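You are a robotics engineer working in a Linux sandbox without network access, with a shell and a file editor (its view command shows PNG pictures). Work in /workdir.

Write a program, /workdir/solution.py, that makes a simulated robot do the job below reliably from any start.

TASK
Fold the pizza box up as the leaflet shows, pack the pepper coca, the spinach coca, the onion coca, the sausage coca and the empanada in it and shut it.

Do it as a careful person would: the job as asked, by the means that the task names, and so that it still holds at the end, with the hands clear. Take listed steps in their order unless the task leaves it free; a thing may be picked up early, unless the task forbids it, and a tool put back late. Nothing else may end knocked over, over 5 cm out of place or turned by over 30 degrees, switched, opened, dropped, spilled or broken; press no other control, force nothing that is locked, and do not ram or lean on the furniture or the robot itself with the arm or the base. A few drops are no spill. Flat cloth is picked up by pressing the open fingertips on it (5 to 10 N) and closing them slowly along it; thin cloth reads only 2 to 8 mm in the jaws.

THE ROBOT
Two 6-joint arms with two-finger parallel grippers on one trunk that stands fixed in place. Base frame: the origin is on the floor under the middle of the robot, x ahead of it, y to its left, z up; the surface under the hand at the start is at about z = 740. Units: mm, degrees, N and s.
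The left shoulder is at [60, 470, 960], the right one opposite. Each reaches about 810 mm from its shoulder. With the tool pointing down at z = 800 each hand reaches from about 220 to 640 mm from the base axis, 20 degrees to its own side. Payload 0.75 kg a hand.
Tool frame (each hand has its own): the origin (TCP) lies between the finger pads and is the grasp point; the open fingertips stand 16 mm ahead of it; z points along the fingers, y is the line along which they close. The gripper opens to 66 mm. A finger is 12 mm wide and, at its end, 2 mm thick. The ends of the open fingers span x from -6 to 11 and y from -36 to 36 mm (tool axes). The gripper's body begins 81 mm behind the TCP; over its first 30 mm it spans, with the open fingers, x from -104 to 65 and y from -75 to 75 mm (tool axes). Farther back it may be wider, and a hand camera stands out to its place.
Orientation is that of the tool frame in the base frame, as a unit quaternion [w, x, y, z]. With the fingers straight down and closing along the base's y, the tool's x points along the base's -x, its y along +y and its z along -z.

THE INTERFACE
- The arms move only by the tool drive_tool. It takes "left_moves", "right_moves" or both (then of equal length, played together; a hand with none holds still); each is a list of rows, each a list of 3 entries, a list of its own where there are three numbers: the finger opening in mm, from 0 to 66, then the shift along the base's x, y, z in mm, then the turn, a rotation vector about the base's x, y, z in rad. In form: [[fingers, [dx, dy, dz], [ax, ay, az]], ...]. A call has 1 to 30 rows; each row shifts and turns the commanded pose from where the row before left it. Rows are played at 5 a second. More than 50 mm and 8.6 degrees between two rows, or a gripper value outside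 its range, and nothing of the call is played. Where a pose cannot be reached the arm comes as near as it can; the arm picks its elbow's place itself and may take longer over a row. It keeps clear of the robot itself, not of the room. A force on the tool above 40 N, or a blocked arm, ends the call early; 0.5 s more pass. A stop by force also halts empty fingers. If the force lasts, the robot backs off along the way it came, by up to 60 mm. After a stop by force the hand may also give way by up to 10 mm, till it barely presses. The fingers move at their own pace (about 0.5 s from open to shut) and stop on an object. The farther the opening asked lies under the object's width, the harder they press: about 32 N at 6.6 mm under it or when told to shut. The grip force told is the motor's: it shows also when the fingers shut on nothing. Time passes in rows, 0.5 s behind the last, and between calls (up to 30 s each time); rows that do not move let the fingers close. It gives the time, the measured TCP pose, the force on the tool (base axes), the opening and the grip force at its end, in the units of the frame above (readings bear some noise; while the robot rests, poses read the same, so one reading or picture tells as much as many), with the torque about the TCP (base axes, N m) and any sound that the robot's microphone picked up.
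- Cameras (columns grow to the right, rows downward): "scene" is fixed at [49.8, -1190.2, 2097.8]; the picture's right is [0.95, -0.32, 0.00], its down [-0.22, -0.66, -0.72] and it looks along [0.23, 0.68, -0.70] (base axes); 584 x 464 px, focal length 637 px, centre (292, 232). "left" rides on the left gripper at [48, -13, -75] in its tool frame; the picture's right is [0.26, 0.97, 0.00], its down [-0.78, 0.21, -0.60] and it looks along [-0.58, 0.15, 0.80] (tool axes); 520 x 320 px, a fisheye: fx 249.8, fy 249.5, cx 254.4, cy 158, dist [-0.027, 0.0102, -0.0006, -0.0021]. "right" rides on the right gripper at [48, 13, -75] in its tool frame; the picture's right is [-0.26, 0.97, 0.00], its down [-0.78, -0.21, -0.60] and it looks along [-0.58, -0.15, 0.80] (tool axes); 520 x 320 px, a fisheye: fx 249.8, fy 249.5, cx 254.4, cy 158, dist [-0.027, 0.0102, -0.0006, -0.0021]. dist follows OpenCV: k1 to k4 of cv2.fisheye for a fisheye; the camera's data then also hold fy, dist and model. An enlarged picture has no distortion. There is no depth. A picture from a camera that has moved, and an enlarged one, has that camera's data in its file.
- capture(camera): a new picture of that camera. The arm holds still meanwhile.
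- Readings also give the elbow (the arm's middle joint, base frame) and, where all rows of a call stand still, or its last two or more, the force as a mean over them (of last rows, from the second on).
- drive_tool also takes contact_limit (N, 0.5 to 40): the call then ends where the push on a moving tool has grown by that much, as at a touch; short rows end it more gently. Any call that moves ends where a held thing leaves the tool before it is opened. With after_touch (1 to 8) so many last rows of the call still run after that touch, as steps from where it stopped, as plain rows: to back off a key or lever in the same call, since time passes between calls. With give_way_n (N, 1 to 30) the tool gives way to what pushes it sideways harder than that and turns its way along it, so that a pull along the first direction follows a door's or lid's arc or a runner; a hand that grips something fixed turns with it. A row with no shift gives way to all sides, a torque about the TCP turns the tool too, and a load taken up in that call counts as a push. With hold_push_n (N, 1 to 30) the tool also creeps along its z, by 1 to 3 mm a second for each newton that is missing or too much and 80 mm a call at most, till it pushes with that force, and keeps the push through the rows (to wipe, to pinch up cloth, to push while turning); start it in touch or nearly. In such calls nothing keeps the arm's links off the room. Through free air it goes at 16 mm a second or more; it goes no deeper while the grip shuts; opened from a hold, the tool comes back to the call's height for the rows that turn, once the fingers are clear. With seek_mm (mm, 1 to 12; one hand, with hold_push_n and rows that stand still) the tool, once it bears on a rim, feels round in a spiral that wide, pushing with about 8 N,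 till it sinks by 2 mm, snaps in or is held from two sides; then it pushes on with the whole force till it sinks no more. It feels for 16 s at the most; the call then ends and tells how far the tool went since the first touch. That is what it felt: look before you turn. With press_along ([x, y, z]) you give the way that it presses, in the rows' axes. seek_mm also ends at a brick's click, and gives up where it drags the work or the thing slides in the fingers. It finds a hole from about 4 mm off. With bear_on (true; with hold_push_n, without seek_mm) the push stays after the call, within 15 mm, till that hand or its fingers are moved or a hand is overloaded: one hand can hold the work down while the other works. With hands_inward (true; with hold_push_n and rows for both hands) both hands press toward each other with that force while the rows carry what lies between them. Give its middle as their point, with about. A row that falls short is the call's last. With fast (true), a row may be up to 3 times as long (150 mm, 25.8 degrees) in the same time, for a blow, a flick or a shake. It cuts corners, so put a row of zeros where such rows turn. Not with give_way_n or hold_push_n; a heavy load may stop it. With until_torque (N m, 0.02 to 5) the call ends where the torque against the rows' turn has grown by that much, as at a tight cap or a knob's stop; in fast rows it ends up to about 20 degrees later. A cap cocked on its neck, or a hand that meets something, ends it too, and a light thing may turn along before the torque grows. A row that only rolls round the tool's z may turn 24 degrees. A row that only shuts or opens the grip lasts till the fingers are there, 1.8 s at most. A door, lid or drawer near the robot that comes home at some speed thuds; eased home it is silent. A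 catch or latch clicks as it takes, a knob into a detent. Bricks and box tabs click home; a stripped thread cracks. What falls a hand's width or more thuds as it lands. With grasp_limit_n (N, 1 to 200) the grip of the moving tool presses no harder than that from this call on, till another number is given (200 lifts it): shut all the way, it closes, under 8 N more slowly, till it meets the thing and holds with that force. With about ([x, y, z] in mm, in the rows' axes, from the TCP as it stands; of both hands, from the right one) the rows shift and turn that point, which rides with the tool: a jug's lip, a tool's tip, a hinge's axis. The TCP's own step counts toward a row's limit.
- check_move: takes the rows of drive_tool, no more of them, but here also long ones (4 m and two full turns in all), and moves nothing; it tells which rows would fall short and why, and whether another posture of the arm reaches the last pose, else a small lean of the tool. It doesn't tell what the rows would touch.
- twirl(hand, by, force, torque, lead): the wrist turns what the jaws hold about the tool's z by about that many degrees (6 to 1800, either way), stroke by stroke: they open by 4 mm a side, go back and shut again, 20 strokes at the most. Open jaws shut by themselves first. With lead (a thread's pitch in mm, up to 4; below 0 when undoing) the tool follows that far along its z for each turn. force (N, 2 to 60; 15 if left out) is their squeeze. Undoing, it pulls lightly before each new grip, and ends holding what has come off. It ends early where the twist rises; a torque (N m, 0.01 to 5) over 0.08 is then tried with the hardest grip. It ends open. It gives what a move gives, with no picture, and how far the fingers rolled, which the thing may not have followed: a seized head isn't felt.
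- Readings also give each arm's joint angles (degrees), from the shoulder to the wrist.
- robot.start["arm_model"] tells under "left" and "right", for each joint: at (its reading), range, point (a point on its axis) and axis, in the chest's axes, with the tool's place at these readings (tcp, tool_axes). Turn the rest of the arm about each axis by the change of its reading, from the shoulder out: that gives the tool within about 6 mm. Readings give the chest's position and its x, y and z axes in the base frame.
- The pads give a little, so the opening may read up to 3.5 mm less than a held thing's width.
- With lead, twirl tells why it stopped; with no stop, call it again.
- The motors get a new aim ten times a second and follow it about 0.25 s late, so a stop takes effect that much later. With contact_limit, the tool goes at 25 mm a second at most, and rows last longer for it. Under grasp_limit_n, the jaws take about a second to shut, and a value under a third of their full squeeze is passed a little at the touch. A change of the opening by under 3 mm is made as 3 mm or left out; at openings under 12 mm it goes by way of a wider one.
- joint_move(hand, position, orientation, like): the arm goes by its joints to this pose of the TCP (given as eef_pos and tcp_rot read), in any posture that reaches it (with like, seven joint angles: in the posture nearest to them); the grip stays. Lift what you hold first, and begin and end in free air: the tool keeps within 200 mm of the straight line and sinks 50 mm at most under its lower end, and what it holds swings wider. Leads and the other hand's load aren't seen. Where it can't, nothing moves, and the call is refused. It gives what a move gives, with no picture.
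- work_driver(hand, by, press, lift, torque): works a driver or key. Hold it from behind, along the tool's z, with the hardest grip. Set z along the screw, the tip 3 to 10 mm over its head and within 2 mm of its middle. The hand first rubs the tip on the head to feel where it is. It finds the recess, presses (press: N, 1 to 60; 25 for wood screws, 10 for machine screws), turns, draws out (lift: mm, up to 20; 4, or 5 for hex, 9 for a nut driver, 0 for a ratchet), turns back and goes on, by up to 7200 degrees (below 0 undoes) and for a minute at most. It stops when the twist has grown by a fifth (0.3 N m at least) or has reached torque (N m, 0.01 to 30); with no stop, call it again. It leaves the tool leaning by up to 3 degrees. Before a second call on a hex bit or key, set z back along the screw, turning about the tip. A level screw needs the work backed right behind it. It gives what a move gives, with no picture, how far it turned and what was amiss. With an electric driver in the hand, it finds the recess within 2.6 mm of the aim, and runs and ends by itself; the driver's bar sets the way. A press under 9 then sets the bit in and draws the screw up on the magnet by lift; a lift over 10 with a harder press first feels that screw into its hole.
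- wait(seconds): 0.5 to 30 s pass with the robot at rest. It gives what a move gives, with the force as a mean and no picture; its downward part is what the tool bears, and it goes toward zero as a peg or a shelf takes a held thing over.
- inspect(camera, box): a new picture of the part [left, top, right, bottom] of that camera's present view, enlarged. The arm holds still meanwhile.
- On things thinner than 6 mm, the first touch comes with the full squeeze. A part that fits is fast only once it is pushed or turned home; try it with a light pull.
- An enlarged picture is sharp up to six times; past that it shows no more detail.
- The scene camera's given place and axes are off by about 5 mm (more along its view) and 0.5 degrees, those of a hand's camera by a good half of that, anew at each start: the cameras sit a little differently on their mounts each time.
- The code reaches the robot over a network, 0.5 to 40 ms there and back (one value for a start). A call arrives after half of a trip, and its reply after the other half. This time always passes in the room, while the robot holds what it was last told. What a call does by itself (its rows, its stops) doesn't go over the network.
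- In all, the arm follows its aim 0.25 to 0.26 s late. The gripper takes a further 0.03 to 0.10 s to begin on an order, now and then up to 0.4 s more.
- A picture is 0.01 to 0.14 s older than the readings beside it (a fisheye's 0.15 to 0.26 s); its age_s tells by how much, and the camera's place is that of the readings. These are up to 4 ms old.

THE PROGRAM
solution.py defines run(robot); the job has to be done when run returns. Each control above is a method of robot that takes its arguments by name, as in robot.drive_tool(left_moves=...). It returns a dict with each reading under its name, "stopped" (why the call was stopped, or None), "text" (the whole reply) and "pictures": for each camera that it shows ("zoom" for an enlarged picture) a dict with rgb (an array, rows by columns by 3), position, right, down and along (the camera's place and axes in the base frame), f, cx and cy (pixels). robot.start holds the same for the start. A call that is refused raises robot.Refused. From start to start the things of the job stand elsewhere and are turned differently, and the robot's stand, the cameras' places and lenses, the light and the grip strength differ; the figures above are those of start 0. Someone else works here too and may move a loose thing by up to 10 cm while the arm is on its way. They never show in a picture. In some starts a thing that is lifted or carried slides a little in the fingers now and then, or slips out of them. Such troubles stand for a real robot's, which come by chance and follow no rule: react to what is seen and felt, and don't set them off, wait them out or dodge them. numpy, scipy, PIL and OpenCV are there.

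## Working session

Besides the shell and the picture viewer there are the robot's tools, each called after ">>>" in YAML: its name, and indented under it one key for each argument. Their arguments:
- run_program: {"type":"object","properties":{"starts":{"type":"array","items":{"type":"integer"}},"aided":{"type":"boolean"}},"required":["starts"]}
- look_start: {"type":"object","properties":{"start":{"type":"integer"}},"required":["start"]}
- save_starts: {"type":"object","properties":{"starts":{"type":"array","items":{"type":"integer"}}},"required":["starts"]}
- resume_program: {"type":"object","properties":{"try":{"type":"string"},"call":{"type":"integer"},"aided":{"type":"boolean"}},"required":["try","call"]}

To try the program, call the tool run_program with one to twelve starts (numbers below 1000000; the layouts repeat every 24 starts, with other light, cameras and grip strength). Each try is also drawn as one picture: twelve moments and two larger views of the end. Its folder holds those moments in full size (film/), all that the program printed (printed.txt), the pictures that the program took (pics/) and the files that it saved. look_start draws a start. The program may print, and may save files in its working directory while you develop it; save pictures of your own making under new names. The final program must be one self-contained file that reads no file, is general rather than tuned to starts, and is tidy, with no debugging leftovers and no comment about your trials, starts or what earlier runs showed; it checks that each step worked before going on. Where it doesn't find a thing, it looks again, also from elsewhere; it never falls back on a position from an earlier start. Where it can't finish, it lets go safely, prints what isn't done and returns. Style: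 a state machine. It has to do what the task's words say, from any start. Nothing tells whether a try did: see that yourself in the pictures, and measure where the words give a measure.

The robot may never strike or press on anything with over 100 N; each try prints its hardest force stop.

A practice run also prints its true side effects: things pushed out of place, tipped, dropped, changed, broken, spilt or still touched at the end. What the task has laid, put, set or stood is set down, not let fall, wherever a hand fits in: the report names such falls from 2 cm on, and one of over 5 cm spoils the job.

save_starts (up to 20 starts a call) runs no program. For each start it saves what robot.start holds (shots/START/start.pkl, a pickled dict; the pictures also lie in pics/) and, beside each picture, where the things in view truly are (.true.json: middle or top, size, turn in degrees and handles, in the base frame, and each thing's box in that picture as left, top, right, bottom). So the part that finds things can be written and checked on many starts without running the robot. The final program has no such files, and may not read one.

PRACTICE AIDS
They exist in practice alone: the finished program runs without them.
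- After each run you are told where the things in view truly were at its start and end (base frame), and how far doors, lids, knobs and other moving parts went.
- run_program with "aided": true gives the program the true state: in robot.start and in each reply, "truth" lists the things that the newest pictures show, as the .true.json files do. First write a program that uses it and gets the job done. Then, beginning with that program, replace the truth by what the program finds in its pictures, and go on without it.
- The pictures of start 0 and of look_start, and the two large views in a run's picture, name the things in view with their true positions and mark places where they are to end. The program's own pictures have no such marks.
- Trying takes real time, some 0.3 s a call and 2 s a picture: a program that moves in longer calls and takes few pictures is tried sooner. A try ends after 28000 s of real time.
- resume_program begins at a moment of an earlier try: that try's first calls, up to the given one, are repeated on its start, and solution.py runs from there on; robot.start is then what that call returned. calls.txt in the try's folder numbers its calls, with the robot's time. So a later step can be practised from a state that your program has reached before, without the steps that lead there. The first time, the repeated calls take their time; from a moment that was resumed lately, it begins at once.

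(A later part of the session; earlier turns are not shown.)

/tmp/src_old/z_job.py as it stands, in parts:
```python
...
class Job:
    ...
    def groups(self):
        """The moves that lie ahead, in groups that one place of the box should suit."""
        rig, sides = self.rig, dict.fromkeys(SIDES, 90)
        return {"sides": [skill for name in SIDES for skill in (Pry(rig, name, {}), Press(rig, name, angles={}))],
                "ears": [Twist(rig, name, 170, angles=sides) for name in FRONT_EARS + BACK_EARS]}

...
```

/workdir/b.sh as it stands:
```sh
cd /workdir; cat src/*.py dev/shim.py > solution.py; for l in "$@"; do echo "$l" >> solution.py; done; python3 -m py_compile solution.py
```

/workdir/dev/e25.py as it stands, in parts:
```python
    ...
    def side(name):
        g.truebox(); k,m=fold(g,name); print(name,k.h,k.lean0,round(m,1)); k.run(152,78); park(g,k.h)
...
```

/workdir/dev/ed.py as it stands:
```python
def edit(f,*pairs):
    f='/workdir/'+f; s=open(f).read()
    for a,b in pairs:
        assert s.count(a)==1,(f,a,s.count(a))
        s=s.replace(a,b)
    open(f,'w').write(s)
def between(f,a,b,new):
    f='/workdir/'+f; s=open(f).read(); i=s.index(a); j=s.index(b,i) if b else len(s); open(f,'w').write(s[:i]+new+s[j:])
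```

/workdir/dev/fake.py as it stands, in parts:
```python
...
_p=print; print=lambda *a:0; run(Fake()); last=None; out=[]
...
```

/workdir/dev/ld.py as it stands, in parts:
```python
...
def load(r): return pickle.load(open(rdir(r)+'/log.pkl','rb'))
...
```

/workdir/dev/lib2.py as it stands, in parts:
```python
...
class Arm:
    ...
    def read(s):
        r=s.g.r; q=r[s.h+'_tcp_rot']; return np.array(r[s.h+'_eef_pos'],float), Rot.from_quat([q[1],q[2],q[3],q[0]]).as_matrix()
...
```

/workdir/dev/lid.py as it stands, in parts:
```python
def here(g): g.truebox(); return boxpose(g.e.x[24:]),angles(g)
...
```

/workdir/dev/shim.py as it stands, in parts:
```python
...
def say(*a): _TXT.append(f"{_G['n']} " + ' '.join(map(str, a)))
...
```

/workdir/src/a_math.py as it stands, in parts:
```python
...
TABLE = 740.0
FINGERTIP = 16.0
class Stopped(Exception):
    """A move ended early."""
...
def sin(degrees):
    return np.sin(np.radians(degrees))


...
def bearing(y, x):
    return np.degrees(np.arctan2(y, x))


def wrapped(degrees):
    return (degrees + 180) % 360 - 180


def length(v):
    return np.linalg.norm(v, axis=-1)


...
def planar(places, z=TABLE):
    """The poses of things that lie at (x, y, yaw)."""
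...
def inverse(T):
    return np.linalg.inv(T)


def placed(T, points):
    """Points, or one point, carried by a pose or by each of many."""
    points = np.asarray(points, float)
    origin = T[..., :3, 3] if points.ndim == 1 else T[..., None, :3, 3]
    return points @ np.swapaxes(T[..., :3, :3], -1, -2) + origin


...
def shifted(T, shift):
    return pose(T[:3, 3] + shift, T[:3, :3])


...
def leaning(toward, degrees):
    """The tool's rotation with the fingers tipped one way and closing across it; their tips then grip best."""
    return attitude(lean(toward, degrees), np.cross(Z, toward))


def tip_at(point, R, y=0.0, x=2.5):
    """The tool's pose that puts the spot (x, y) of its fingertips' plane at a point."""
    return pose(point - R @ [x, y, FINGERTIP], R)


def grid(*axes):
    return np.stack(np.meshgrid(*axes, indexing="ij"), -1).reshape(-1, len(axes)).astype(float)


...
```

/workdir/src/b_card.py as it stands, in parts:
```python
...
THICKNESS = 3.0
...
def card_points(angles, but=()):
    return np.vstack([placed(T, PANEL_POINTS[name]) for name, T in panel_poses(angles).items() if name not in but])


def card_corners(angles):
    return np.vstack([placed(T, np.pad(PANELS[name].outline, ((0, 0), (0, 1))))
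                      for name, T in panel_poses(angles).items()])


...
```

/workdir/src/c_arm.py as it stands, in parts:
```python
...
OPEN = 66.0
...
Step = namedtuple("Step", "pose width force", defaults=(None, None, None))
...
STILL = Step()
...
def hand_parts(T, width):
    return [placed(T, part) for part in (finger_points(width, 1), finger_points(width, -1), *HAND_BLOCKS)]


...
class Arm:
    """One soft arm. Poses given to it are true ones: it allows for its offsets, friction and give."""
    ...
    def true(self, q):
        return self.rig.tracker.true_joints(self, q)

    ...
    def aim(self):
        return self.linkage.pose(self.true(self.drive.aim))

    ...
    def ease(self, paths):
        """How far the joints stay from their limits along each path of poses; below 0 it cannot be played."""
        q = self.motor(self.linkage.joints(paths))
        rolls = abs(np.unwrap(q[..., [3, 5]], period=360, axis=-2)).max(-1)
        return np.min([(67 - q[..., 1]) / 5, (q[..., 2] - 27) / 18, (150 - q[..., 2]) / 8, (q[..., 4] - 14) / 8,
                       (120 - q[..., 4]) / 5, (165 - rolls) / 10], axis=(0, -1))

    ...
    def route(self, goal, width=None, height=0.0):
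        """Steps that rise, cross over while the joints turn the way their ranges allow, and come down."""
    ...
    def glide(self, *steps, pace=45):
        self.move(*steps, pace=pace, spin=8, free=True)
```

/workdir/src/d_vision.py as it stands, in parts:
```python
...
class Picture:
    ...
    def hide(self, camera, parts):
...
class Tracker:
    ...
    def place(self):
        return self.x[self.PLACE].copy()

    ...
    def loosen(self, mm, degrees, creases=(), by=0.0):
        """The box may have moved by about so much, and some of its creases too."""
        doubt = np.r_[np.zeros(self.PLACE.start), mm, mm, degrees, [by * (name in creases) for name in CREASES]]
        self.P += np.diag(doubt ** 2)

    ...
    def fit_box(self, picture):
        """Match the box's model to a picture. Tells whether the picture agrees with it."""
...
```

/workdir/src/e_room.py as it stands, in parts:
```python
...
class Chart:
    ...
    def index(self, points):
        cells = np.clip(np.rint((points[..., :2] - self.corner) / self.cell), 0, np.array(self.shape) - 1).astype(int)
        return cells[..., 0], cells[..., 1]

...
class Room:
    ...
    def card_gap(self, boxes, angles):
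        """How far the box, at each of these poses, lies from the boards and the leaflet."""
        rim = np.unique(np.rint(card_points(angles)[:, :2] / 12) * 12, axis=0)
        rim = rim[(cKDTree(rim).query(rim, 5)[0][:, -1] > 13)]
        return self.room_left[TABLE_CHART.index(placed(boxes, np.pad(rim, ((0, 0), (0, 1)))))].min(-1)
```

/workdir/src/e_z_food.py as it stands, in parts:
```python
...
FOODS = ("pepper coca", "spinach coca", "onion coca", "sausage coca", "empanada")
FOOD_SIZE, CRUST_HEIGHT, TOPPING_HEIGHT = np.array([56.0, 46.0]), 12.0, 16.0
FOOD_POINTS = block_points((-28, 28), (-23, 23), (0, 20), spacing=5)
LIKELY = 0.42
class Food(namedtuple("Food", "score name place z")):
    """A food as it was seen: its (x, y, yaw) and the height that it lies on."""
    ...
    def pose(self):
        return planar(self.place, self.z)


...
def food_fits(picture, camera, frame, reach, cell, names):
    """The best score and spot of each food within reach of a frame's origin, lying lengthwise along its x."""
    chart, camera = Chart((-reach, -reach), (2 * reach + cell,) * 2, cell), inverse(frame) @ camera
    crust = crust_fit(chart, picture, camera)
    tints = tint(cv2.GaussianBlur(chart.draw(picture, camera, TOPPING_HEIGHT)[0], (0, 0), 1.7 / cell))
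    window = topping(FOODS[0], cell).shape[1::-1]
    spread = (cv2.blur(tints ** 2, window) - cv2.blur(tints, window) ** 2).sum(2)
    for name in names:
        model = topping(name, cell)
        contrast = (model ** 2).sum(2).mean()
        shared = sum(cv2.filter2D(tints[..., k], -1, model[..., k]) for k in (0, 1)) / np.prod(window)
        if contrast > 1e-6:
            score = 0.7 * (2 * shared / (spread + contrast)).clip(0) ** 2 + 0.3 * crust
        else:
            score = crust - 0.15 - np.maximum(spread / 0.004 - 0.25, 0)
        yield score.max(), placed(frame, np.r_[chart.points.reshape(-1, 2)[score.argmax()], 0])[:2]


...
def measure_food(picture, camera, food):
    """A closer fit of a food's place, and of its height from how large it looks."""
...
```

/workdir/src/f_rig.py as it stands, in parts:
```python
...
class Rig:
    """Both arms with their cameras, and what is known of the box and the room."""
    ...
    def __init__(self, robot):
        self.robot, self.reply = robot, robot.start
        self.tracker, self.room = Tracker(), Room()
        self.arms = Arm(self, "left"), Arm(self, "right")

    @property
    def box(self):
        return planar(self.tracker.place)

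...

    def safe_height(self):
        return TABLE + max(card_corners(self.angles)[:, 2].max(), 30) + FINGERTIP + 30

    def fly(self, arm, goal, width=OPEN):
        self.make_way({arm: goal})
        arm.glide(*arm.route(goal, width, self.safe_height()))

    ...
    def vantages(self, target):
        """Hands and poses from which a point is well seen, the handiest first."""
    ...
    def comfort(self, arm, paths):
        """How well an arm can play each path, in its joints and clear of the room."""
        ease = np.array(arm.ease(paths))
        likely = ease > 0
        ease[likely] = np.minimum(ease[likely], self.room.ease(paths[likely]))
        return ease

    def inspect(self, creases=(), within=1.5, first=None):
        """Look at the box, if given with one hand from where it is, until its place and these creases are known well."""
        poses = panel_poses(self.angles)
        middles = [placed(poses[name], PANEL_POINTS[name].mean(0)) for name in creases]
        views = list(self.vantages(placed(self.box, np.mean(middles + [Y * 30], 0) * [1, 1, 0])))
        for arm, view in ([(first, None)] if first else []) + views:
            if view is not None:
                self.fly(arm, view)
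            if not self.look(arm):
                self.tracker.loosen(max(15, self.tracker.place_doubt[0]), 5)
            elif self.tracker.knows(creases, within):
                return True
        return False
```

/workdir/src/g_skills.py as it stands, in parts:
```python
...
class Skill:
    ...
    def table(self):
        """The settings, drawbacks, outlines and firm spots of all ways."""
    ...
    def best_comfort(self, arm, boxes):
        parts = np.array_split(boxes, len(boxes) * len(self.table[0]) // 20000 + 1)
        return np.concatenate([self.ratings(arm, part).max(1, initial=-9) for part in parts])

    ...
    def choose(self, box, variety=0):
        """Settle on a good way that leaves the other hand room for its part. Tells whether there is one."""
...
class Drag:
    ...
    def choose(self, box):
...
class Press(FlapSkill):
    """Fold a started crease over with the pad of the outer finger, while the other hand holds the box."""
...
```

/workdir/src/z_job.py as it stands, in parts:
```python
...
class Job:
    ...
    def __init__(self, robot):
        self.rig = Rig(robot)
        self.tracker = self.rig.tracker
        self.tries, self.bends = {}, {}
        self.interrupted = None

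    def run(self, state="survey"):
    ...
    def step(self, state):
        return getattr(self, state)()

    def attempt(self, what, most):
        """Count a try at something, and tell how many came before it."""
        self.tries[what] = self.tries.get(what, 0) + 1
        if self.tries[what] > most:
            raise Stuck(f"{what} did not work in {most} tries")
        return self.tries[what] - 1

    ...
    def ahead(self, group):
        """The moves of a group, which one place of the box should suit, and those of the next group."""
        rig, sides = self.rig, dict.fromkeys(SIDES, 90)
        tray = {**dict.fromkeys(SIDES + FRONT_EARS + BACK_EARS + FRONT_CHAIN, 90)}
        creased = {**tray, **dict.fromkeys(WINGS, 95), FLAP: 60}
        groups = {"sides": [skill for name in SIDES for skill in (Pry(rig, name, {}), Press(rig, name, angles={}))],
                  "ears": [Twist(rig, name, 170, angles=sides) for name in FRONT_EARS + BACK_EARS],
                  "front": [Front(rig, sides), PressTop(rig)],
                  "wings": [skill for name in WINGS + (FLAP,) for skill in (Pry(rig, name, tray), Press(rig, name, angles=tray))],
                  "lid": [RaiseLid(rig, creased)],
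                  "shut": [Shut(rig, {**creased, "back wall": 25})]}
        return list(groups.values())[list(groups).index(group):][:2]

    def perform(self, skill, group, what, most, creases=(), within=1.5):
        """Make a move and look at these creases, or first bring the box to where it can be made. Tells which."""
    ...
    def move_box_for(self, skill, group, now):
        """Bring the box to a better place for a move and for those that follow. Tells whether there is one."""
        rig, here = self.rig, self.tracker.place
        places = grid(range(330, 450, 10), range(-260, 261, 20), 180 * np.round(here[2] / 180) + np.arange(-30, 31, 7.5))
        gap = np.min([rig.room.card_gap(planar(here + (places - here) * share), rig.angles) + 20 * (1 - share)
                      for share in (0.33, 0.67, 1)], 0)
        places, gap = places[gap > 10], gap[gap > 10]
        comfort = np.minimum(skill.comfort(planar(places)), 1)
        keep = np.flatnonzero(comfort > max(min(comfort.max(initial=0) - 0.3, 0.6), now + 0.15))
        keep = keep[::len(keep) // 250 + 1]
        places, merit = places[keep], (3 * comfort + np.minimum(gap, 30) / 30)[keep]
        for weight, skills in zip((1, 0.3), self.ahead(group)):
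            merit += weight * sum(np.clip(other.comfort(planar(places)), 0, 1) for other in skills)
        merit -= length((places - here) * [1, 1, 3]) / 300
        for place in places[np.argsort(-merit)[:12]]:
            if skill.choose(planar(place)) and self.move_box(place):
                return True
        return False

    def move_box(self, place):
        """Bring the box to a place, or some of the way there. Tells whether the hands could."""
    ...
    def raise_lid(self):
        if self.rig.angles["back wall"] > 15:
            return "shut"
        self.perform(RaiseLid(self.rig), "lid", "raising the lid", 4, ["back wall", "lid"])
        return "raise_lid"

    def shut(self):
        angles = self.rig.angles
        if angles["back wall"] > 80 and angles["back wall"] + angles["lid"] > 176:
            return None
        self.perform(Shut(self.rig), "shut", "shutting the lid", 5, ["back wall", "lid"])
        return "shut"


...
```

```bash
cd /workdir; python3 - <<'EOF'
exec(open('dev/ed.py').read())
edit('src/e_z_food.py',
("score = 0.7 * (2 * shared / (spread + contrast)).clip(0) ** 2 + 0.3 * crust","score = np.minimum(0.7 * (2 * shared / (spread + contrast)).clip(0) ** 2 + 0.3 * crust, crust + 0.45)"))
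edit('src/f_rig.py',
("""        self.arms = Arm(self, "left"), Arm(self, "right")
""","""        self.arms = Arm(self, "left"), Arm(self, "right")
        self.foods, self.packed = {}, {}
"""),
("""    def safe_height(self):
        return TABLE + max(card_corners(self.angles)[:, 2].max(), 30) + FINGERTIP + 30
""","""    def safe_height(self, between=None):
        \"\"\"How high the tool clears the box, anywhere or on the straight way between two poses.\"\"\"
        card = placed(self.box, card_points(self.angles))
        if between:
            card = card[cKDTree(np.linspace(*between, 20)[:, :2, 3]).query(card[:, :2])[0] < 130]
        return card[:, 2].max(initial=TABLE + 30) + FINGERTIP + 30
"""),
("""    def inspect(self, creases=()""","""    def look_for_foods(self, arm, around, reach=190):
        \"\"\"The foods that this hand sees round a point.\"\"\"
        picture = self.picture(arm)
        return find_foods(picture, self.tracker.camera(picture), around, reach)

    def in_tray(self, food):
        \"\"\"Where a food lies in the box's frame, if it lies within the walls.\"\"\"
        u, v, _ = placed(inverse(self.box), food.pose[:3, 3])
        return np.array([u, v, food.place[2] - self.tracker.place[2]]) if abs(u) < 95 and abs(v) < 85 else None

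    def inspect(self, creases=()"""))
open('src/i_pack.py','w').write('''

# ---------------------------------------------------------------- packing

class Pack(Skill):
    """Take a food lightly by its long sides and set it down at a place (u, v, yaw) in the tray."""
    # the middle comes first, for later the fingers have no room there
    PLACES = np.array([(0, 0, 90), (-58, -32, 0), (58, -32, 0), (-58, 31, 0), (58, 31, 0)], float)
    SQUEEZE, LET_GO, ABOVE_BASE = 3.5, 54, 4.0

    def __init__(self, rig, food, place):
        super().__init__(rig)
        self.food, self.place = food, place

    def ways(self):
        others = [placed(planar(place, THICKNESS), FOOD_POINTS) for name, place in self.rig.packed.items() if name != self.food.name]
        things = cKDTree(np.vstack([card_points(self.angles, ["base"])] + others))
        for heading, turned, tipped, canted in product((1, -1), (0, 180), range(-32, 33, 8), (0, -7, 7)):
            self.setup(heading, turned, tipped, canted)
            placing, picking = self.outline()[0], inverse(self.rig.box) @ self.picking()
            hands = hand_parts(placing, self.LET_GO) + hand_parts(picking, int(OPEN))
            gap = things.query(np.vstack(hands), distance_upper_bound=8)[0].min()
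            if gap > 3:
                yield abs(tipped) / 70 + abs(canted) / 20 + (8 - min(gap, 8)) / 15, heading, turned, tipped, canted

    def setup(self, heading, turned, tipped, canted):
        self.grasp = tip_at(Z * (4 + 5 * abs(sin(tipped)) + 23 * abs(sin(canted))), turn(X, canted) @ leaning(X * heading, tipped))
        self.lying = planar(self.place + turned * Z, THICKNESS + self.ABOVE_BASE)

    def picking(self):
        return self.food.pose @ self.grasp

    def outline(self):
        return [self.lying @ self.grasp]

    def ratings(self, arm, boxes):
        picks = []
        for settings in self.table[0]:
            self.setup(*settings)
            picks.append([self.picking(), shifted(self.picking(), 45 * Z)])
        picks = np.reshape(picks, (-1, 2, 4, 4))
        return np.minimum(super().ratings(arm, boxes), np.minimum(arm.ease(picks), self.rig.room.ease(picks[:, 1:]) + 1))

    def run(self):
        self.aim_at_food()
        self.take()
        self.carry()
        self.set_down()

    def aim_at_food(self):
        """Look at the food from ever closer, and stay with it while it has hardly moved."""
        rig, arm, name = self.rig, self.arm, self.food.name
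        rig.packed.pop(name, None)
        rig.fly(arm, shifted(self.picking(), 85 * Z + 15 * self.picking()[:3, 0]))
        for closer in (True, False):
            picture = rig.picture(arm)
            camera = self.tracker.camera(picture)
            found = find_foods(picture, camera, self.food.pose[:3, 3], 140).get(name)
            found = found and measure_food(picture, camera, found)
            if not found or found.score < LIKELY:
                del rig.foods[name]
                raise Stopped(f"the {name} is not where it was")
            level = TABLE + (THICKNESS if rig.in_tray(found) is not None else BOARD if found.z > TABLE + BOARD / 2 - 1 else 0)
            moved = found.place - self.food.place
            moved[2] = wrapped(2 * moved[2]) / 2
            rig.foods[name] = self.food = found._replace(place=self.food.place + moved, z=np.clip(found.z, level - 3, level + 2))
            if length(moved) > (30 if closer else 12):
                raise Stopped(f"the {name} has been moved")
            arm.glide(Step(shifted(self.picking(), (42 if closer else 24) * Z)), pace=15)

    def take(self):
        arm = self.arm
        arm.move(Step(self.picking()), STILL, pace=8)
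        arm.move(Step(width=0), STILL, STILL, STILL, grasp_limit_n=self.SQUEEZE)
        for _ in range(4):
            width = arm.width
            arm.move(STILL, STILL)
            if abs(arm.width - width) < 0.5:
                break
        if abs(arm.width - FOOD_SIZE[1] + 1) > 5:
            raise Stopped(f"the {self.food.name} is not in the fingers")
        self.hold_as(self.food)

    def hold_as(self, food):
        """Take in where the food is in the fingers, which centre it and line it up between them."""
        x, _, z = (inverse(food.pose) @ self.arm.pose)[:3, 3]
        self.grasp = pose((x, self.grasp[1, 3], z), self.grasp[:3, :3])

    def held(self):
        """Where the food in the fingers should be now."""
        T = self.arm.pose @ inverse(self.grasp)
        return self.food._replace(place=np.r_[T[:2, 3], bearing(T[1, 0], T[0, 0])], z=T[2, 3])

    def carry(self):
        """Bring the food low over its place, and look there at it and at the box."""
        rig, arm = self.rig, self.arm
        over = shifted(rig.box @ self.outline()[0], 68 * Z)
        del rig.foods[self.food.name]
        arm.move(Step(shifted(arm.aim, 10 * Z)), Step(shifted(arm.aim, 45 * Z)), pace=15, laden=True)
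        arm.move(*arm.route(over, None, rig.safe_height((arm.aim, over)) - 8), pace=25, free=True, laden=True)
        picture = rig.picture(arm)
        seen = measure_food(picture, self.tracker.camera(picture), self.held())
        if arm.width < FOOD_SIZE[1] - 8:
            raise Stopped(f"the {self.food.name} has slipped out")
        if seen.score > LIKELY - 0.1:
            self.hold_as(seen._replace(z=min(seen.z, self.held().z)))
        picture.hide(self.tracker.camera(picture), [placed(self.held().pose, FOOD_POINTS)])
        self.tracker.loosen(2.5, 1)
        if not self.tracker.fit_box(picture):
            self.tracker.loosen(40, 8)
            self.tracker.fit_box(picture)

    def set_down(self):
        arm, placing = self.arm, self.outline()[0]
        arm.move(self.step(shifted(placing, 68 * Z)), self.step(shifted(placing, 24 * Z)), pace=12, free=True, laden=True)
        arm.move(self.step(shifted(placing, 22 * Z)), self.step(placing), STILL, pace=7, laden=True)
        arm.move(Step(width=self.LET_GO), STILL, STILL)
        arm.glide(self.step(shifted(placing, 25 * Z)), self.step(shifted(placing, 70 * Z)), pace=15)
        arm.glide(Step(shifted(arm.aim, 40 * Z + 20 * arm.aim[:3, 0]), OPEN))
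''')
edit('src/e_z_food.py',("FOOD_SIZE, CRUST_HEIGHT, TOPPING_HEIGHT = np.array([56.0, 46.0]), 12.0, 16.0","FOOD_SIZE, CRUST_HEIGHT, TOPPING_HEIGHT, BOARD = np.array([56.0, 46.0]), 12.0, 16.0, 10.0"))
edit('src/z_job.py',
("""                  "shut": [Shut""","""                  "pack": self.packing(),
                  "shut": [Shut"""),
("""        return list(groups.values())[list(groups).index(group):][:2]
""","""        return [skills for skills in list(groups.values())[list(groups).index(group):] if skills][:2]
"""),
("""            return "shut"
        self.perform(RaiseLid""","""            return "find_foods"
        self.perform(RaiseLid"""),
("""    def shut(self):""","""    # ---- packing

    def find_foods(self):
        \"\"\"Look over the boards, then where a food went missing, then over the whole table, until all have been seen.\"\"\"
        rig = self.rig
        turn = self.attempt("finding the food", 12)
        spots = self.last_seen[::-1] + [np.r_[place[:2], TABLE + BOARD] for place, _ in rig.room.boards]
        spots += [placed(rig.box, THICKNESS * Z)] + list(grid((400, 600), (-600, -400, -200, 0, 200, 400, 600), (TABLE + 5,)))
        for spot in spots:
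            views = list(rig.vantages(spot))
            for arm, view in (views[turn % 2:] + views)[:2]:
                if len(rig.foods) + len(rig.packed) < len(FOODS):
                    rig.fly(arm, view)
                    self.note_foods(rig.look_for_foods(arm, spot))
        missing = [name for name in FOODS if name not in {**rig.foods, **rig.packed}]
        return "find_foods" if missing else "pack"

    def note_foods(self, found):
        rig = self.rig
        for name, food in found.items():
            if name not in rig.packed and food.score > rig.foods.get(name, food._replace(score=0)).score:
                rig.foods[name] = food

    def packing(self):
        \"\"\"A move for each food that is still to be packed: the first to the middle, the others each to their own side.\"\"\"
        rig = self.rig
        foods = [rig.foods[name] for name in FOODS if name in rig.foods]
        free = [place for place in Pack.PLACES if all(length((place - other)[:2]) > 30 for other in rig.packed.values())]
        first = int(not rig.packed)
        pairs = [*zip(foods[:first], free), *zip(sorted(foods[first:], key=lambda food: food.place[1]),
                                                 sorted(free[first:], key=lambda place: placed(rig.box, place * [1, 1, 0])[1]))]
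        return [Pack(rig, *pair) for pair in sorted(pairs, key=lambda pair: FOODS.index(pair[0].name))]

    def pack(self):
        rig = self.rig
        if len(rig.packed) == len(FOODS):
            return "shut"
        if len(rig.packed) + len(rig.foods) < len(FOODS):
            return "find_foods"
        move = self.packing()[0]
        name = move.food.name
        self.last_seen = [move.food.pose[:3, 3]]
        if self.perform(move, "pack", f"packing the {name}", 8):
            self.last_seen = [placed(rig.box, THICKNESS * Z)]
            food = rig.look_for_foods(move.arm, placed(rig.box, np.r_[move.place[:2], THICKNESS]), 100).get(name)
            if food and rig.in_tray(food) is not None and length((rig.in_tray(food) - move.place)[:2]) < 12:
                rig.packed[name] = rig.in_tray(food)
            elif food:
                rig.foods[name] = food
        return "pack"

    # ---- shutting

    def shut(self):"""),
("""        self.interrupted = None
""","""        self.interrupted, self.last_seen = None, []
"""))
EOF
cat > dev/fake2.py <<'EOF'
def _lf(s,arm,around,reach=190):
    return {n:Food(1,n,np.r_[FP[n][:3]],FP[n][3]) for n in FOODS if length(FP[n][:2]-around[:2])<reach}
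FP={n:np.r_[T[n]['centre'][:2],T[n]['yaw'],750] for n in FOODS if n in T}
if len(FP)<5:
    FP={}
    for f in __import__('glob').glob(f'/workdir/shots/{st}/pics/*.true.json'):
        for t in json.load(open(f))['things']:
            if t['name'] in FOODS: FP[t['name']]=np.r_[t['centre'][:2],t['yaw'],750]
    _hid=[n for n in FOODS if n not in FP]
    for n in _hid:
        if n in FOODS[:3]:
            i=FOODS.index(n); a,b=[k for k in range(3) if FOODS[k] in FP][:2] if sum(FOODS[k] in FP for k in range(3))>1 else (None,None)
            FP[n]=FP[FOODS[a]]+(FP[FOODS[b]]-FP[FOODS[a]])*[1,1,0,0]*(i-a)/(b-a) if a is not None else [FP[k] for k in FOODS[:3] if k in FP][0]+[45*(i+1),0,0,0]
        else: FP[n]=[FP[k] for k in FOODS[3:] if k in FP][0]+[-80,0,0,0]
Rig.look_for_foods=_lf
def _run(s):
    n=s.food.name; c=float(s.arm.ease(s.picking()[None])); say('Pack',n,s.arm.name,s.way.settings,round(c,1),round(s.way.merit,1)) if V else 0
    _TXT.append(f"0 {n[:3]}:{s.way.settings[2]}/{s.way.settings[3]}/{c:.1f}") if not V else 0
    s.rig.fly(s.arm,shifted(s.picking(),85*Z)); s.rig.fly(s.arm,shifted(s.rig.box@s.outline()[0],100*Z)); del s.rig.foods[n]
    FP[n]=np.r_[placed(s.rig.box,np.r_[s.place[:2],0])[:2],s.place[2]+s.tracker.place[2],743]
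Pack.run=_run
EOF
sh b.sh; for s in 0 1; do timeout 250 python3 dev/fake.py $s & done; wait
```

```text
0 survey(442,134,179) sides(410,120,180) ears(340,160,180) front(360,120,188) wings(360,140,188) 0 pep:0/0/1.3 0 spi:0/0/1.4 0 oni:0/0/2.6 0 sau:16/7/0.1 pack(350,100,188) 0 emp:-32/-7/-1.1 297 end 19:17 real 17s cpu 17s sim 540s
1 survey(440,31,163) sides(380,40,165) front(380,40,158) wings(410,80,172) wings(410,100,180) 0 pep:-8/0/0.8 0 spi:0/0/1.8 0 oni:0/0/1.5 0 sau:-8/-7/4.2 pack(380,80,180) 0 emp:-24/7/1.8 294 end 19:17 real 17s cpu 17s sim 532s
```

```bash
cd /workdir; python3 - <<'EOF'
exec(open('dev/ed.py').read())
between('src/i_pack.py',"    def ratings(self, arm, boxes):","    def run(self):",'''    @cached_property
    def picks(self):
        """For each way, the pose that takes the food."""
        return np.reshape([self.setup(*settings) or self.picking() for settings in self.table[0]], (-1, 1, 4, 4))

    def ratings(self, arm, boxes):
        lifted = pose(45 * Z) @ self.picks
        return np.minimum(super().ratings(arm, boxes), np.min([arm.ease(self.picks), self.rig.comfort(arm, lifted) + 0.2], 0))

''')
EOF
grep -n "def run" -A3 src/i_pack.py | head; sh b.sh; (for s in 2 3 4 5 6 7 8 9 10 11 12; do timeout 250 python3 dev/fake.py $s; done > /tmp/a.txt &  for s in 13 14 15 16 17 18 19 20 21 22 23; do timeout 250 python3 dev/fake.py $s; done > /tmp/b.txt; wait); cat /tmp/a.txt /tmp/b.txt | sed 's/survey.*wings([^)]*)//;s/ 0 / /g;s/end.*//' | cut -c1-220; ls runs | tail -2
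```

```text
45:    def run(self):
46-        self.aim_at_food()
47-        self.take()
48-        self.carry()
2  pep:0/0/2.6 spi:0/0/1.7 oni:-8/0/1.1 pack(370,100,195) sau:8/0/1.8 emp:-32/-7/0.9 281 
3  pep:0/0/3.3 spi:0/0/2.4 oni:0/0/2.8 sau:-8/0/2.2 emp:-32/-7/3.4 299 
4  pep:0/0/2.1 spi:0/0/2.6 oni:0/0/2.4 sau:-32/7/2.0 258 CRASH step:2224 pack:2451 perform:2307 Stuck('there is no place for packing the empanada') 258 
5  pep:0/0/3.6 spi:0/0/3.7 oni:0/0/3.6 sau:-32/-7/2.2 emp:-8/0/2.4 284 
6  pep:0/-7/0.4 spi:0/0/2.3 oni:0/0/3.8 pack(360,100,180) sau:8/0/1.2 emp:-32/7/2.9 289 
7  pep:0/0/1.5 spi:0/0/4.0 oni:0/0/3.7 sau:-32/0/1.0 emp:8/0/1.2 289 
8  pep:0/0/3.4 spi:0/0/3.6 oni:0/0/1.6 sau:-16/0/1.1 emp:-16/7/2.4 288 
9 survey(377,83,153) ears(360,180,188) pep:0/0/4.0 spi:0/0/3.6 oni:0/0/3.4 pack(360,100,188) sau:8/0/2.0 emp:-32/-7/4.7 271 
10 survey(420,111,172) ears(370,200,172) front(400,160,180) pep:0/0/2.8 spi:0/0/3.9 oni:0/0/2.6 pack(360,100,180) sau:-32/7/3.9 emp:16/0/2.3 278 
11  pep:16/0/1.7 spi:0/0/1.4 oni:0/0/2.2 pack(350,100,-180) sau:-24/-7/1.3 emp:8/0/2.5 278 
12  ld_wings:2398 fold_flaps:2363 perform:2307 Stuck('there is no place for folding the right lid wing') 181 
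13  pep:0/0/3.5 spi:0/0/4.0 oni:0/0/2.8 pack(360,100,195) sau:8/0/2.6 emp:-32/7/3.8 283 
14  pack(370,-100,-8) pep:32/0/1.1 spi:-32/-7/3.3 oni:-8/0/1.2 sau:0/0/3.0 emp:0/0/1.2 284 
15  pep:0/0/3.8 spi:0/0/2.6 oni:0/0/1.1 sau:0/-7/0.8 emp:-32/-7/2.8 276 
16  pep:0/0/2.0 spi:0/0/2.4 oni:0/0/2.8 sau:-32/7/4.2 emp:-8/0/1.5 293 
17  pep:0/0/3.6 spi:0/0/3.5 oni:0/0/2.6 sau:-8/0/3.9 emp:-32/7/1.5 294 
18  pep:0/0/2.2 spi:0/0/2.7 oni:0/0/2.4 pack(420,60,172) sau:-32/-7/4.3 emp:-8/0/4.3 284 
19  pep:0/0/3.0 spi:0/0/1.3 246 CRASH step:2224 pack:2451 perform:2307 Stuck('there is no place for packing the onion coca') 246 
20 survey(333,103,-165) sides(350,140,-202) ears(400,200,-202) front(410,140,-188) pep:-8/0/1.7 spi:0/0/1.8 oni:0/0/2.5 pack(380,80,-188) sau:-24/7/1.3 emp:-8/0/2.0 279 
21  pep:0/0/3.3 spi:0/0/4.0 oni:0/0/3.0 sau:8/0/3.6 emp:-32/7/4.1 271 
22  ld_wings:2398 fold_flaps:2363 perform:2307 Stuck('there is no place for folding the right lid wing') 164 
23  pep:0/0/3.5 spi:0/0/2.6 oni:0/0/1.9 pack(360,100,-180) sau:16/0/1.9 emp:-32/7/4.3 272 
083_start3
083_start8
```

```bash
cd /workdir; python3 - <<'EOF'
exec(open('dev/ed.py').read())
edit('src/i_pack.py',
("PLACES = np.array([(0, 0, 90), (-58, -32, 0), (58, -32, 0), (-58, 31, 0), (58, 31, 0)], float)","PLACES = np.array([(0, -26, 90), (-58, -31, 0), (58, -31, 0), (-33, 39, 90), (33, 39, 90)], float)"),
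("# the middle comes first, for later the fingers have no room there","# the middle of the front row comes first, for later the fingers have no room there"),
("""        lifted = pose(45 * Z) @ self.picks
        return np.minimum(super().ratings(arm, boxes), np.min([arm.ease(self.picks), self.rig.comfort(arm, lifted) + 0.2], 0))
""","""        clear = self.rig.comfort(arm, pose(45 * Z) @ self.picks) + 0.2
        upright = np.maximum(1 - 1.4 * self.table[1], 0.02)
        return np.minimum(super().ratings(arm, boxes), np.min([arm.ease(self.picks), clear, upright], 0))
"""))
edit('src/z_job.py',
("""        move = self.packing()[0]
""","""        moves = self.packing()
        hardest = min(moves, key=lambda move: move.comfort(rig.box[None])[0])
        now = max(hardest.comfort(rig.box[None])[0], 0)
        if "placing the box for packing" not in self.tries and now < self.AT_EASE:
            self.attempt("placing the box for packing", 1)
            self.move_box_for(hardest, "pack", now)
            return "pack"
        move = moves[0]
"""))
EOF
sh b.sh; (python3 dev/fake.py 4; python3 dev/fake.py 12 v | tail -8) > /tmp/a.txt & (python3 dev/fake.py 19; python3 dev/fake.py 22 v | tail -8 ) > /tmp/b.txt; wait;  cat /tmp/a.txt /tmp/b.txt | cut -c1-260; cat > /tmp/f.py <<'EOF'
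import json,glob
for st in (4,19,12,22):
    T={}
    for f in glob.glob(f'/workdir/shots/{st}/pics/*.true.json'):
        for t in json.load(open(f))['things']: T[t['name']]=t
    print(st,[(n[:4],*map(round,t['centre'][:2]),round(t['yaw'])) for n,t in T.items() if 'coca' in n or n in('empanada','pizza box')])
EOF
python3 /tmp/f.py
```

```text
4 survey(410,-22,173) ears(340,-20,180) ears(360,-40,188) wings(390,40,180) wings(400,60,180) wings(410,80,172) 0 pep:0/0/2.1 0 spi:0/0/2.6 0 oni:0/0/2.4 0 sau:16/0/1.7 259 CRASH step:2225 pack:2459 perform:2308 Stuck('there is no place for packing the empanad
161 fold_wings>fold_wings 410 20 -188 
161 Pry right lid wing right 1.5
171 fold_wings>fold_wings 410 20 -188 RW=17
171 Pry left lid wing right 1.2
181 fold_wings>fold_wings 410 20 -188 LW=17
181 CRASH fold_wings:2399 fold_flaps:2364 perform:2308 Stuck('there is no place for folding the right lid wing')
181 end 19:22 real 12s cpu 13s sim 314s
12
19 survey(446,-45,168) ears(350,0,180) ears(370,-20,188) wings(420,40,172) wings(410,100,172) 0 pep:0/0/3.0 0 spi:0/0/1.3 246 CRASH step:2225 pack:2459 perform:2308 Stuck('there is no place for packing the onion coca') 246 end 19:22 real 19s cpu 19s sim 428s
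146 fold_wings>fold_wings 360 -40 188 RW=17
146 Grip right side right 2.4
154 fold_wings>fold_wings 410 20 172 
154 Pry left lid wing right 1.2
164 fold_wings>fold_wings 410 20 172 LW=17
164 CRASH fold_wings:2399 fold_flaps:2364 perform:2308 Stuck('there is no place for folding the right lid wing')
164 end 19:22 real 10s cpu 11s sim 272s
22
4 [('pizz', 410, -22, 173), ('pepp', 433, 502, 149), ('spin', 395, 426, 148), ('onio', 358, 350, 158), ('saus', 610, -430, -87), ('empa', 695, -427, -84)]
19 [('pizz', 446, -45, 168), ('pepp', 555, 434, -125), ('spin', 628, 392, -126), ('onio', 702, 349, -116), ('saus', 531, -569, -54), ('empa', 600, -520, -52)]
12 [('pizz', 473, 5, -166), ('pepp', 532, 271, 85), ('spin', 447, 270, 84), ('onio', 362, 270, 94), ('saus', 672, -395, 176), ('empa', 666, -480, 179)]
22 [('pizz', 345, -8, 156), ('pepp', 596, 241, 56), ('spin', 522, 283, 55), ('onio', 448, 324, 65), ('saus', 531, -549, -31), ('empa', 575, -476, -28)]
```

```bash
cd /workdir; python3 - <<'EOF'
exec(open('dev/ed.py').read())
between('src/i_pack.py',"    def ways(self):","    def picking(self):",'''    def ways(self):
        packed = [place for name, place in self.rig.packed.items() if name != self.food.name]
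        kept = [place for place in self.PLACES if all(length((place - other)[:2]) > 30 for other in packed + [self.place])]
        lying = [placed(planar(place, THICKNESS), FOOD_POINTS) for place in packed + kept]
        things, neighbours = cKDTree(np.vstack([card_points(self.angles, ["base"])] + lying[:len(packed)])), cKDTree(np.vstack(lying))
        for heading, turned, tipped in product(range(0, 360, 90), range(0, 360, 90), range(-32, 33, 8)):
            self.setup(heading, turned, tipped)
            hands = hand_parts(self.outline()[0], self.span + 8) + hand_parts(inverse(self.rig.box) @ self.picking(), OPEN)
            gap = min(things.query(np.vstack(hands), distance_upper_bound=8)[0].min(), 8)
            if gap > 3 and neighbours.query(placed(self.lying, FOOD_POINTS))[0].min() > 3:
                yield abs(tipped) / 70 + (heading % 180) / 300 + (turned % 180) / 900 + (8 - gap) / 15, heading, turned, tipped

    def setup(self, heading, turned, tipped):
        self.span = FOOD_SIZE[int(heading % 180 == 0)]
        self.grasp = tip_at(Z * (4 + 5 * abs(sin(tipped))), leaning(turn(Z, heading)[:, 0], tipped))
        self.lying = planar(self.place + turned * Z, THICKNESS + self.ABOVE_BASE)

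''')
edit('src/i_pack.py',
("SQUEEZE, LET_GO, ABOVE_BASE = 3.5, 54, 4.0","SQUEEZE, ABOVE_BASE = 3.5, 4.0"),
("Take a food lightly by its long sides and set","Take a food lightly, by its long sides where the arm can, and set"),
("abs(arm.width - FOOD_SIZE[1] + 1) > 5","abs(arm.width - self.span + 1) > 5"),
("arm.width < FOOD_SIZE[1] - 8","arm.width < self.span - 8"),
("Step(width=self.LET_GO)","Step(width=self.span + 8)"),
("""        x, _, z = (inverse(food.pose) @ self.arm.pose)[:3, 3]
        self.grasp = pose((x, self.grasp[1, 3], z), self.grasp[:3, :3])
""","""        off, closing = (inverse(food.pose) @ self.arm.pose - self.grasp)[:3, 3], self.grasp[:3, 1]
        self.grasp = shifted(self.grasp, off - closing * (off @ closing))
"""))
edit('dev/fake2.py',("{s.way.settings[2]}/{s.way.settings[3]}","{s.way.settings[0]}/{s.way.settings[1]}/{s.way.settings[2]}"),("s.place[2]+s.tracker.place[2]","s.place[2]+s.way.settings[1]+s.tracker.place[2]"))
EOF
sh b.sh; (python3 dev/fake.py 4; python3 dev/fake.py 19) | sed 's/survey.*wings([^)]*)//;s/ 0 / /g;s/end.*//' > /tmp/a.txt &
cat dev/fake.py > /tmp/fk.py; cat >> /tmp/fk.py <<'EOF'
job=_G['job']; rig=job.rig; sk=Press(rig,'right lid wing',156,45); here=job.tracker.place
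places = grid(range(330, 450, 10), range(-260, 261, 20), 180 * np.round(here[2] / 180) + np.arange(-30, 31, 7.5))
gap=rig.room.card_gap(planar(places),rig.angles); c=sk.comfort(planar(places)); own=np.max([sk.best_comfort(a,planar(places)) for a in rig.arms],0)
_p('boards',rig.room.boards,'n ok',(gap>10).sum(),'best',c[gap>10].max(),own[gap>10].max(), 'now',sk.comfort(rig.box[None]))
for i in np.argsort(-c*(gap>10))[:5]: _p(places[i],c[i],gap[i],sk.choose(planar(places[i])))
EOF
python3 /tmp/fk.py 12 | tail -6;  python3 /tmp/fk.py 22 | tail -6; wait; cat /tmp/a.txt
```

```text
boards [(array([ 447. ,  270.3, -179.7]), (265, 100)), (array([ 669. , -437.5,  -94. ]), (180, 100))] n ok 1260 best 2.470547190427423 3.465890138224836 now [1.1]
[ 420.   100.  -187.5] 2.470547190427423 12.0 True
[ 400.  100. -180.] 2.408263342879761 20.0 True
[ 430.   100.  -187.5] 2.344114121469976 12.0 True
[ 410.  100. -180.] 2.340989117906398 20.0 True
[ 390.  100. -180.] 2.3325597955048583 20.0 True
boards [(array([522. , 282.7, 150.7]), (265, 100)), (array([ 553. , -512.5,   58.9]), (180, 100))] n ok 1490 best 2.8669285341537623 3.4098087381967046 now [1.1]
[330.  160.  202.5] 2.8669285341537623 14.3876 True
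[340.  140.  202.5] 2.743741018520568 26.362799 True
[330. 180. 210.] 2.714519738008636 12.0 True
[340. 160. 210.] 2.7022257934924587 12.0 True
[430.  120.  172.5] 2.6717750091655126 12.7876 True
4  pep:0/0/0/2.1 spi:180/0/0/2.6 oni:180/0/0/2.4 sau:0/180/16/1.7 emp:90/90/16/1.0 291 
19  pep:0/0/0/3.0 spi:0/0/0/1.3 oni:270/90/-24/0.8 pack(390,20,172) sau:0/0/0/3.2 emp:0/0/0/2.0 293 
```

```bash
cd /workdir; python3 - <<'EOF'
exec(open('dev/ed.py').read())
edit('src/z_job.py',
("""        for place in places[np.argsort(-merit)[:12]]:
            if skill.choose(planar(place)) and self.move_box(place):
                return True
        return False
""","""        places = places[np.argsort(-merit)]
        while len(places):
            if skill.choose(planar(places[0])) and self.move_box(places[0]):
                return True
            places = places[length((places - places[0]) * [1, 1, 3]) > 30]
        return False
"""))
EOF
sh b.sh; (for s in 12 0 14; do python3 dev/fake.py $s; done) > /tmp/a.txt & (for s in 22 5 11; do python3 dev/fake.py $s; done) > /tmp/b.txt; wait; cat /tmp/a.txt /tmp/b.txt | sed 's/ 0 / /g' | cut -c1-330
cat > dev/patch_mix.py <<'EOF'
def PATCH(job):
    import os
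    st = int(os.getcwd().rsplit('start', 1)[1].split('_')[0]) if 'start' in os.getcwd() else -1
    say('cwd', os.getcwd()[-20:])
    if st in (1, 19):
        job.fold_sides = lambda: 'find_foods'; job.shut = lambda: None
    if st in (3, 4):
        job.fold_sides = lambda: 'fold_wings'; job.shut = lambda: None
EOF
sh b.sh "$(cat dev/patch_mix.py)"; ls runs/083_start1
```

```text
12 survey(473,5,-166) sides(410,-40,-188) ears(340,-20,-180) ears(380,-200,-188) front(380,-60,-210) wings(410,20,-188) wings(400,80,-180) pep:0/0/0/2.7 spi:0/0/0/4.0 oni:0/0/0/2.9 sau:180/0/16/1.6 emp:180/0/8/1.0 297 end 19:24 real 17s cpu 17s sim 535s
0 survey(442,134,179) sides(410,120,180) ears(340,160,180) front(360,120,188) wings(390,120,180) pack(350,40,180) pep:0/0/0/2.2 spi:0/0/0/3.2 oni:0/0/0/3.7 sau:0/0/0/3.1 emp:0/0/0/2.9 290 end 19:24 real 16s cpu 17s sim 509s
14 survey(464,-64,12) sides(420,-100,0) ears(370,-200,0) wings(400,-180,0) pack(330,-20,-8) pep:0/0/0/2.7 spi:0/0/0/1.8 oni:0/0/8/1.1 sau:0/0/0/3.0 emp:0/0/0/1.1 280 end 19:25 real 21s cpu 21s sim 497s
22 survey(345,-8,156) ears(360,20,172) ears(360,-40,188) wings(410,20,172) wings(400,80,180) pep:180/0/0/0.9 spi:0/0/0/3.0 oni:0/0/0/3.7 sau:0/0/-16/2.2 emp:0/0/-8/2.0 280 end 19:24 real 15s cpu 15s sim 486s
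5 survey(399,76,179) ears(340,20,180) wings(390,60,180) wings(410,100,180) pack(380,20,188) pep:180/0/0/3.6 spi:180/0/0/3.7 oni:180/0/0/3.6 sau:0/0/0/3.9 emp:0/0/0/2.7 282 end 19:24 real 16s cpu 17s sim 484s
11 survey(391,106,-160) ears(360,180,-180) wings(390,180,-180) pack(360,40,-180) pep:0/0/8/0.9 spi:0/0/0/1.4 oni:0/0/0/2.2 sau:270/270/8/1.2 emp:0/180/0/2.6 277 end 19:24 real 19s cpu 19s sim 499s
calls.txt
film
film.png
log.pkl
marks.pkl
pics
printed.txt
solution.py
```

```bash
cd /workdir; cat >> dev/shim.py <<'EOF'
def _layout():
    import json
    c = np.array(_G['T']['pizza box']['centre'][:2])
    return min(range(24), key=lambda s: min(length(c - t['centre'][:2]) for t in json.load(open(f'/workdir/shots/{s}/pics/000_scene.true.json'))['things'] if t['name'] == 'pizza box'))
EOF
cat > dev/patch_mix.py <<'EOF'
def PATCH(job):
    st = _layout(); say('layout', st)
    if st in (1, 19):
        job.fold_sides = lambda: 'find_foods'; job.shut = lambda: None
    if st in (3, 4):
        job.fold_sides = lambda: 'fold_wings'; job.shut = lambda: None
EOF
sh b.sh "$(cat dev/patch_mix.py)"; for s in 1 4; do python3 dev/fake.py $s | sed 's/ 0 / /g'| cut -c1-330 & done; wait
```

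```text
4 CRASH run:2561 PATCH:2571 _layout:2568 KeyError('pizza box') end 19:25 real 1s cpu 1s sim 0s
1 CRASH run:2561 PATCH:2571 _layout:2568 KeyError('pizza box') end 19:25 real 1s cpu 1s sim 0s
```

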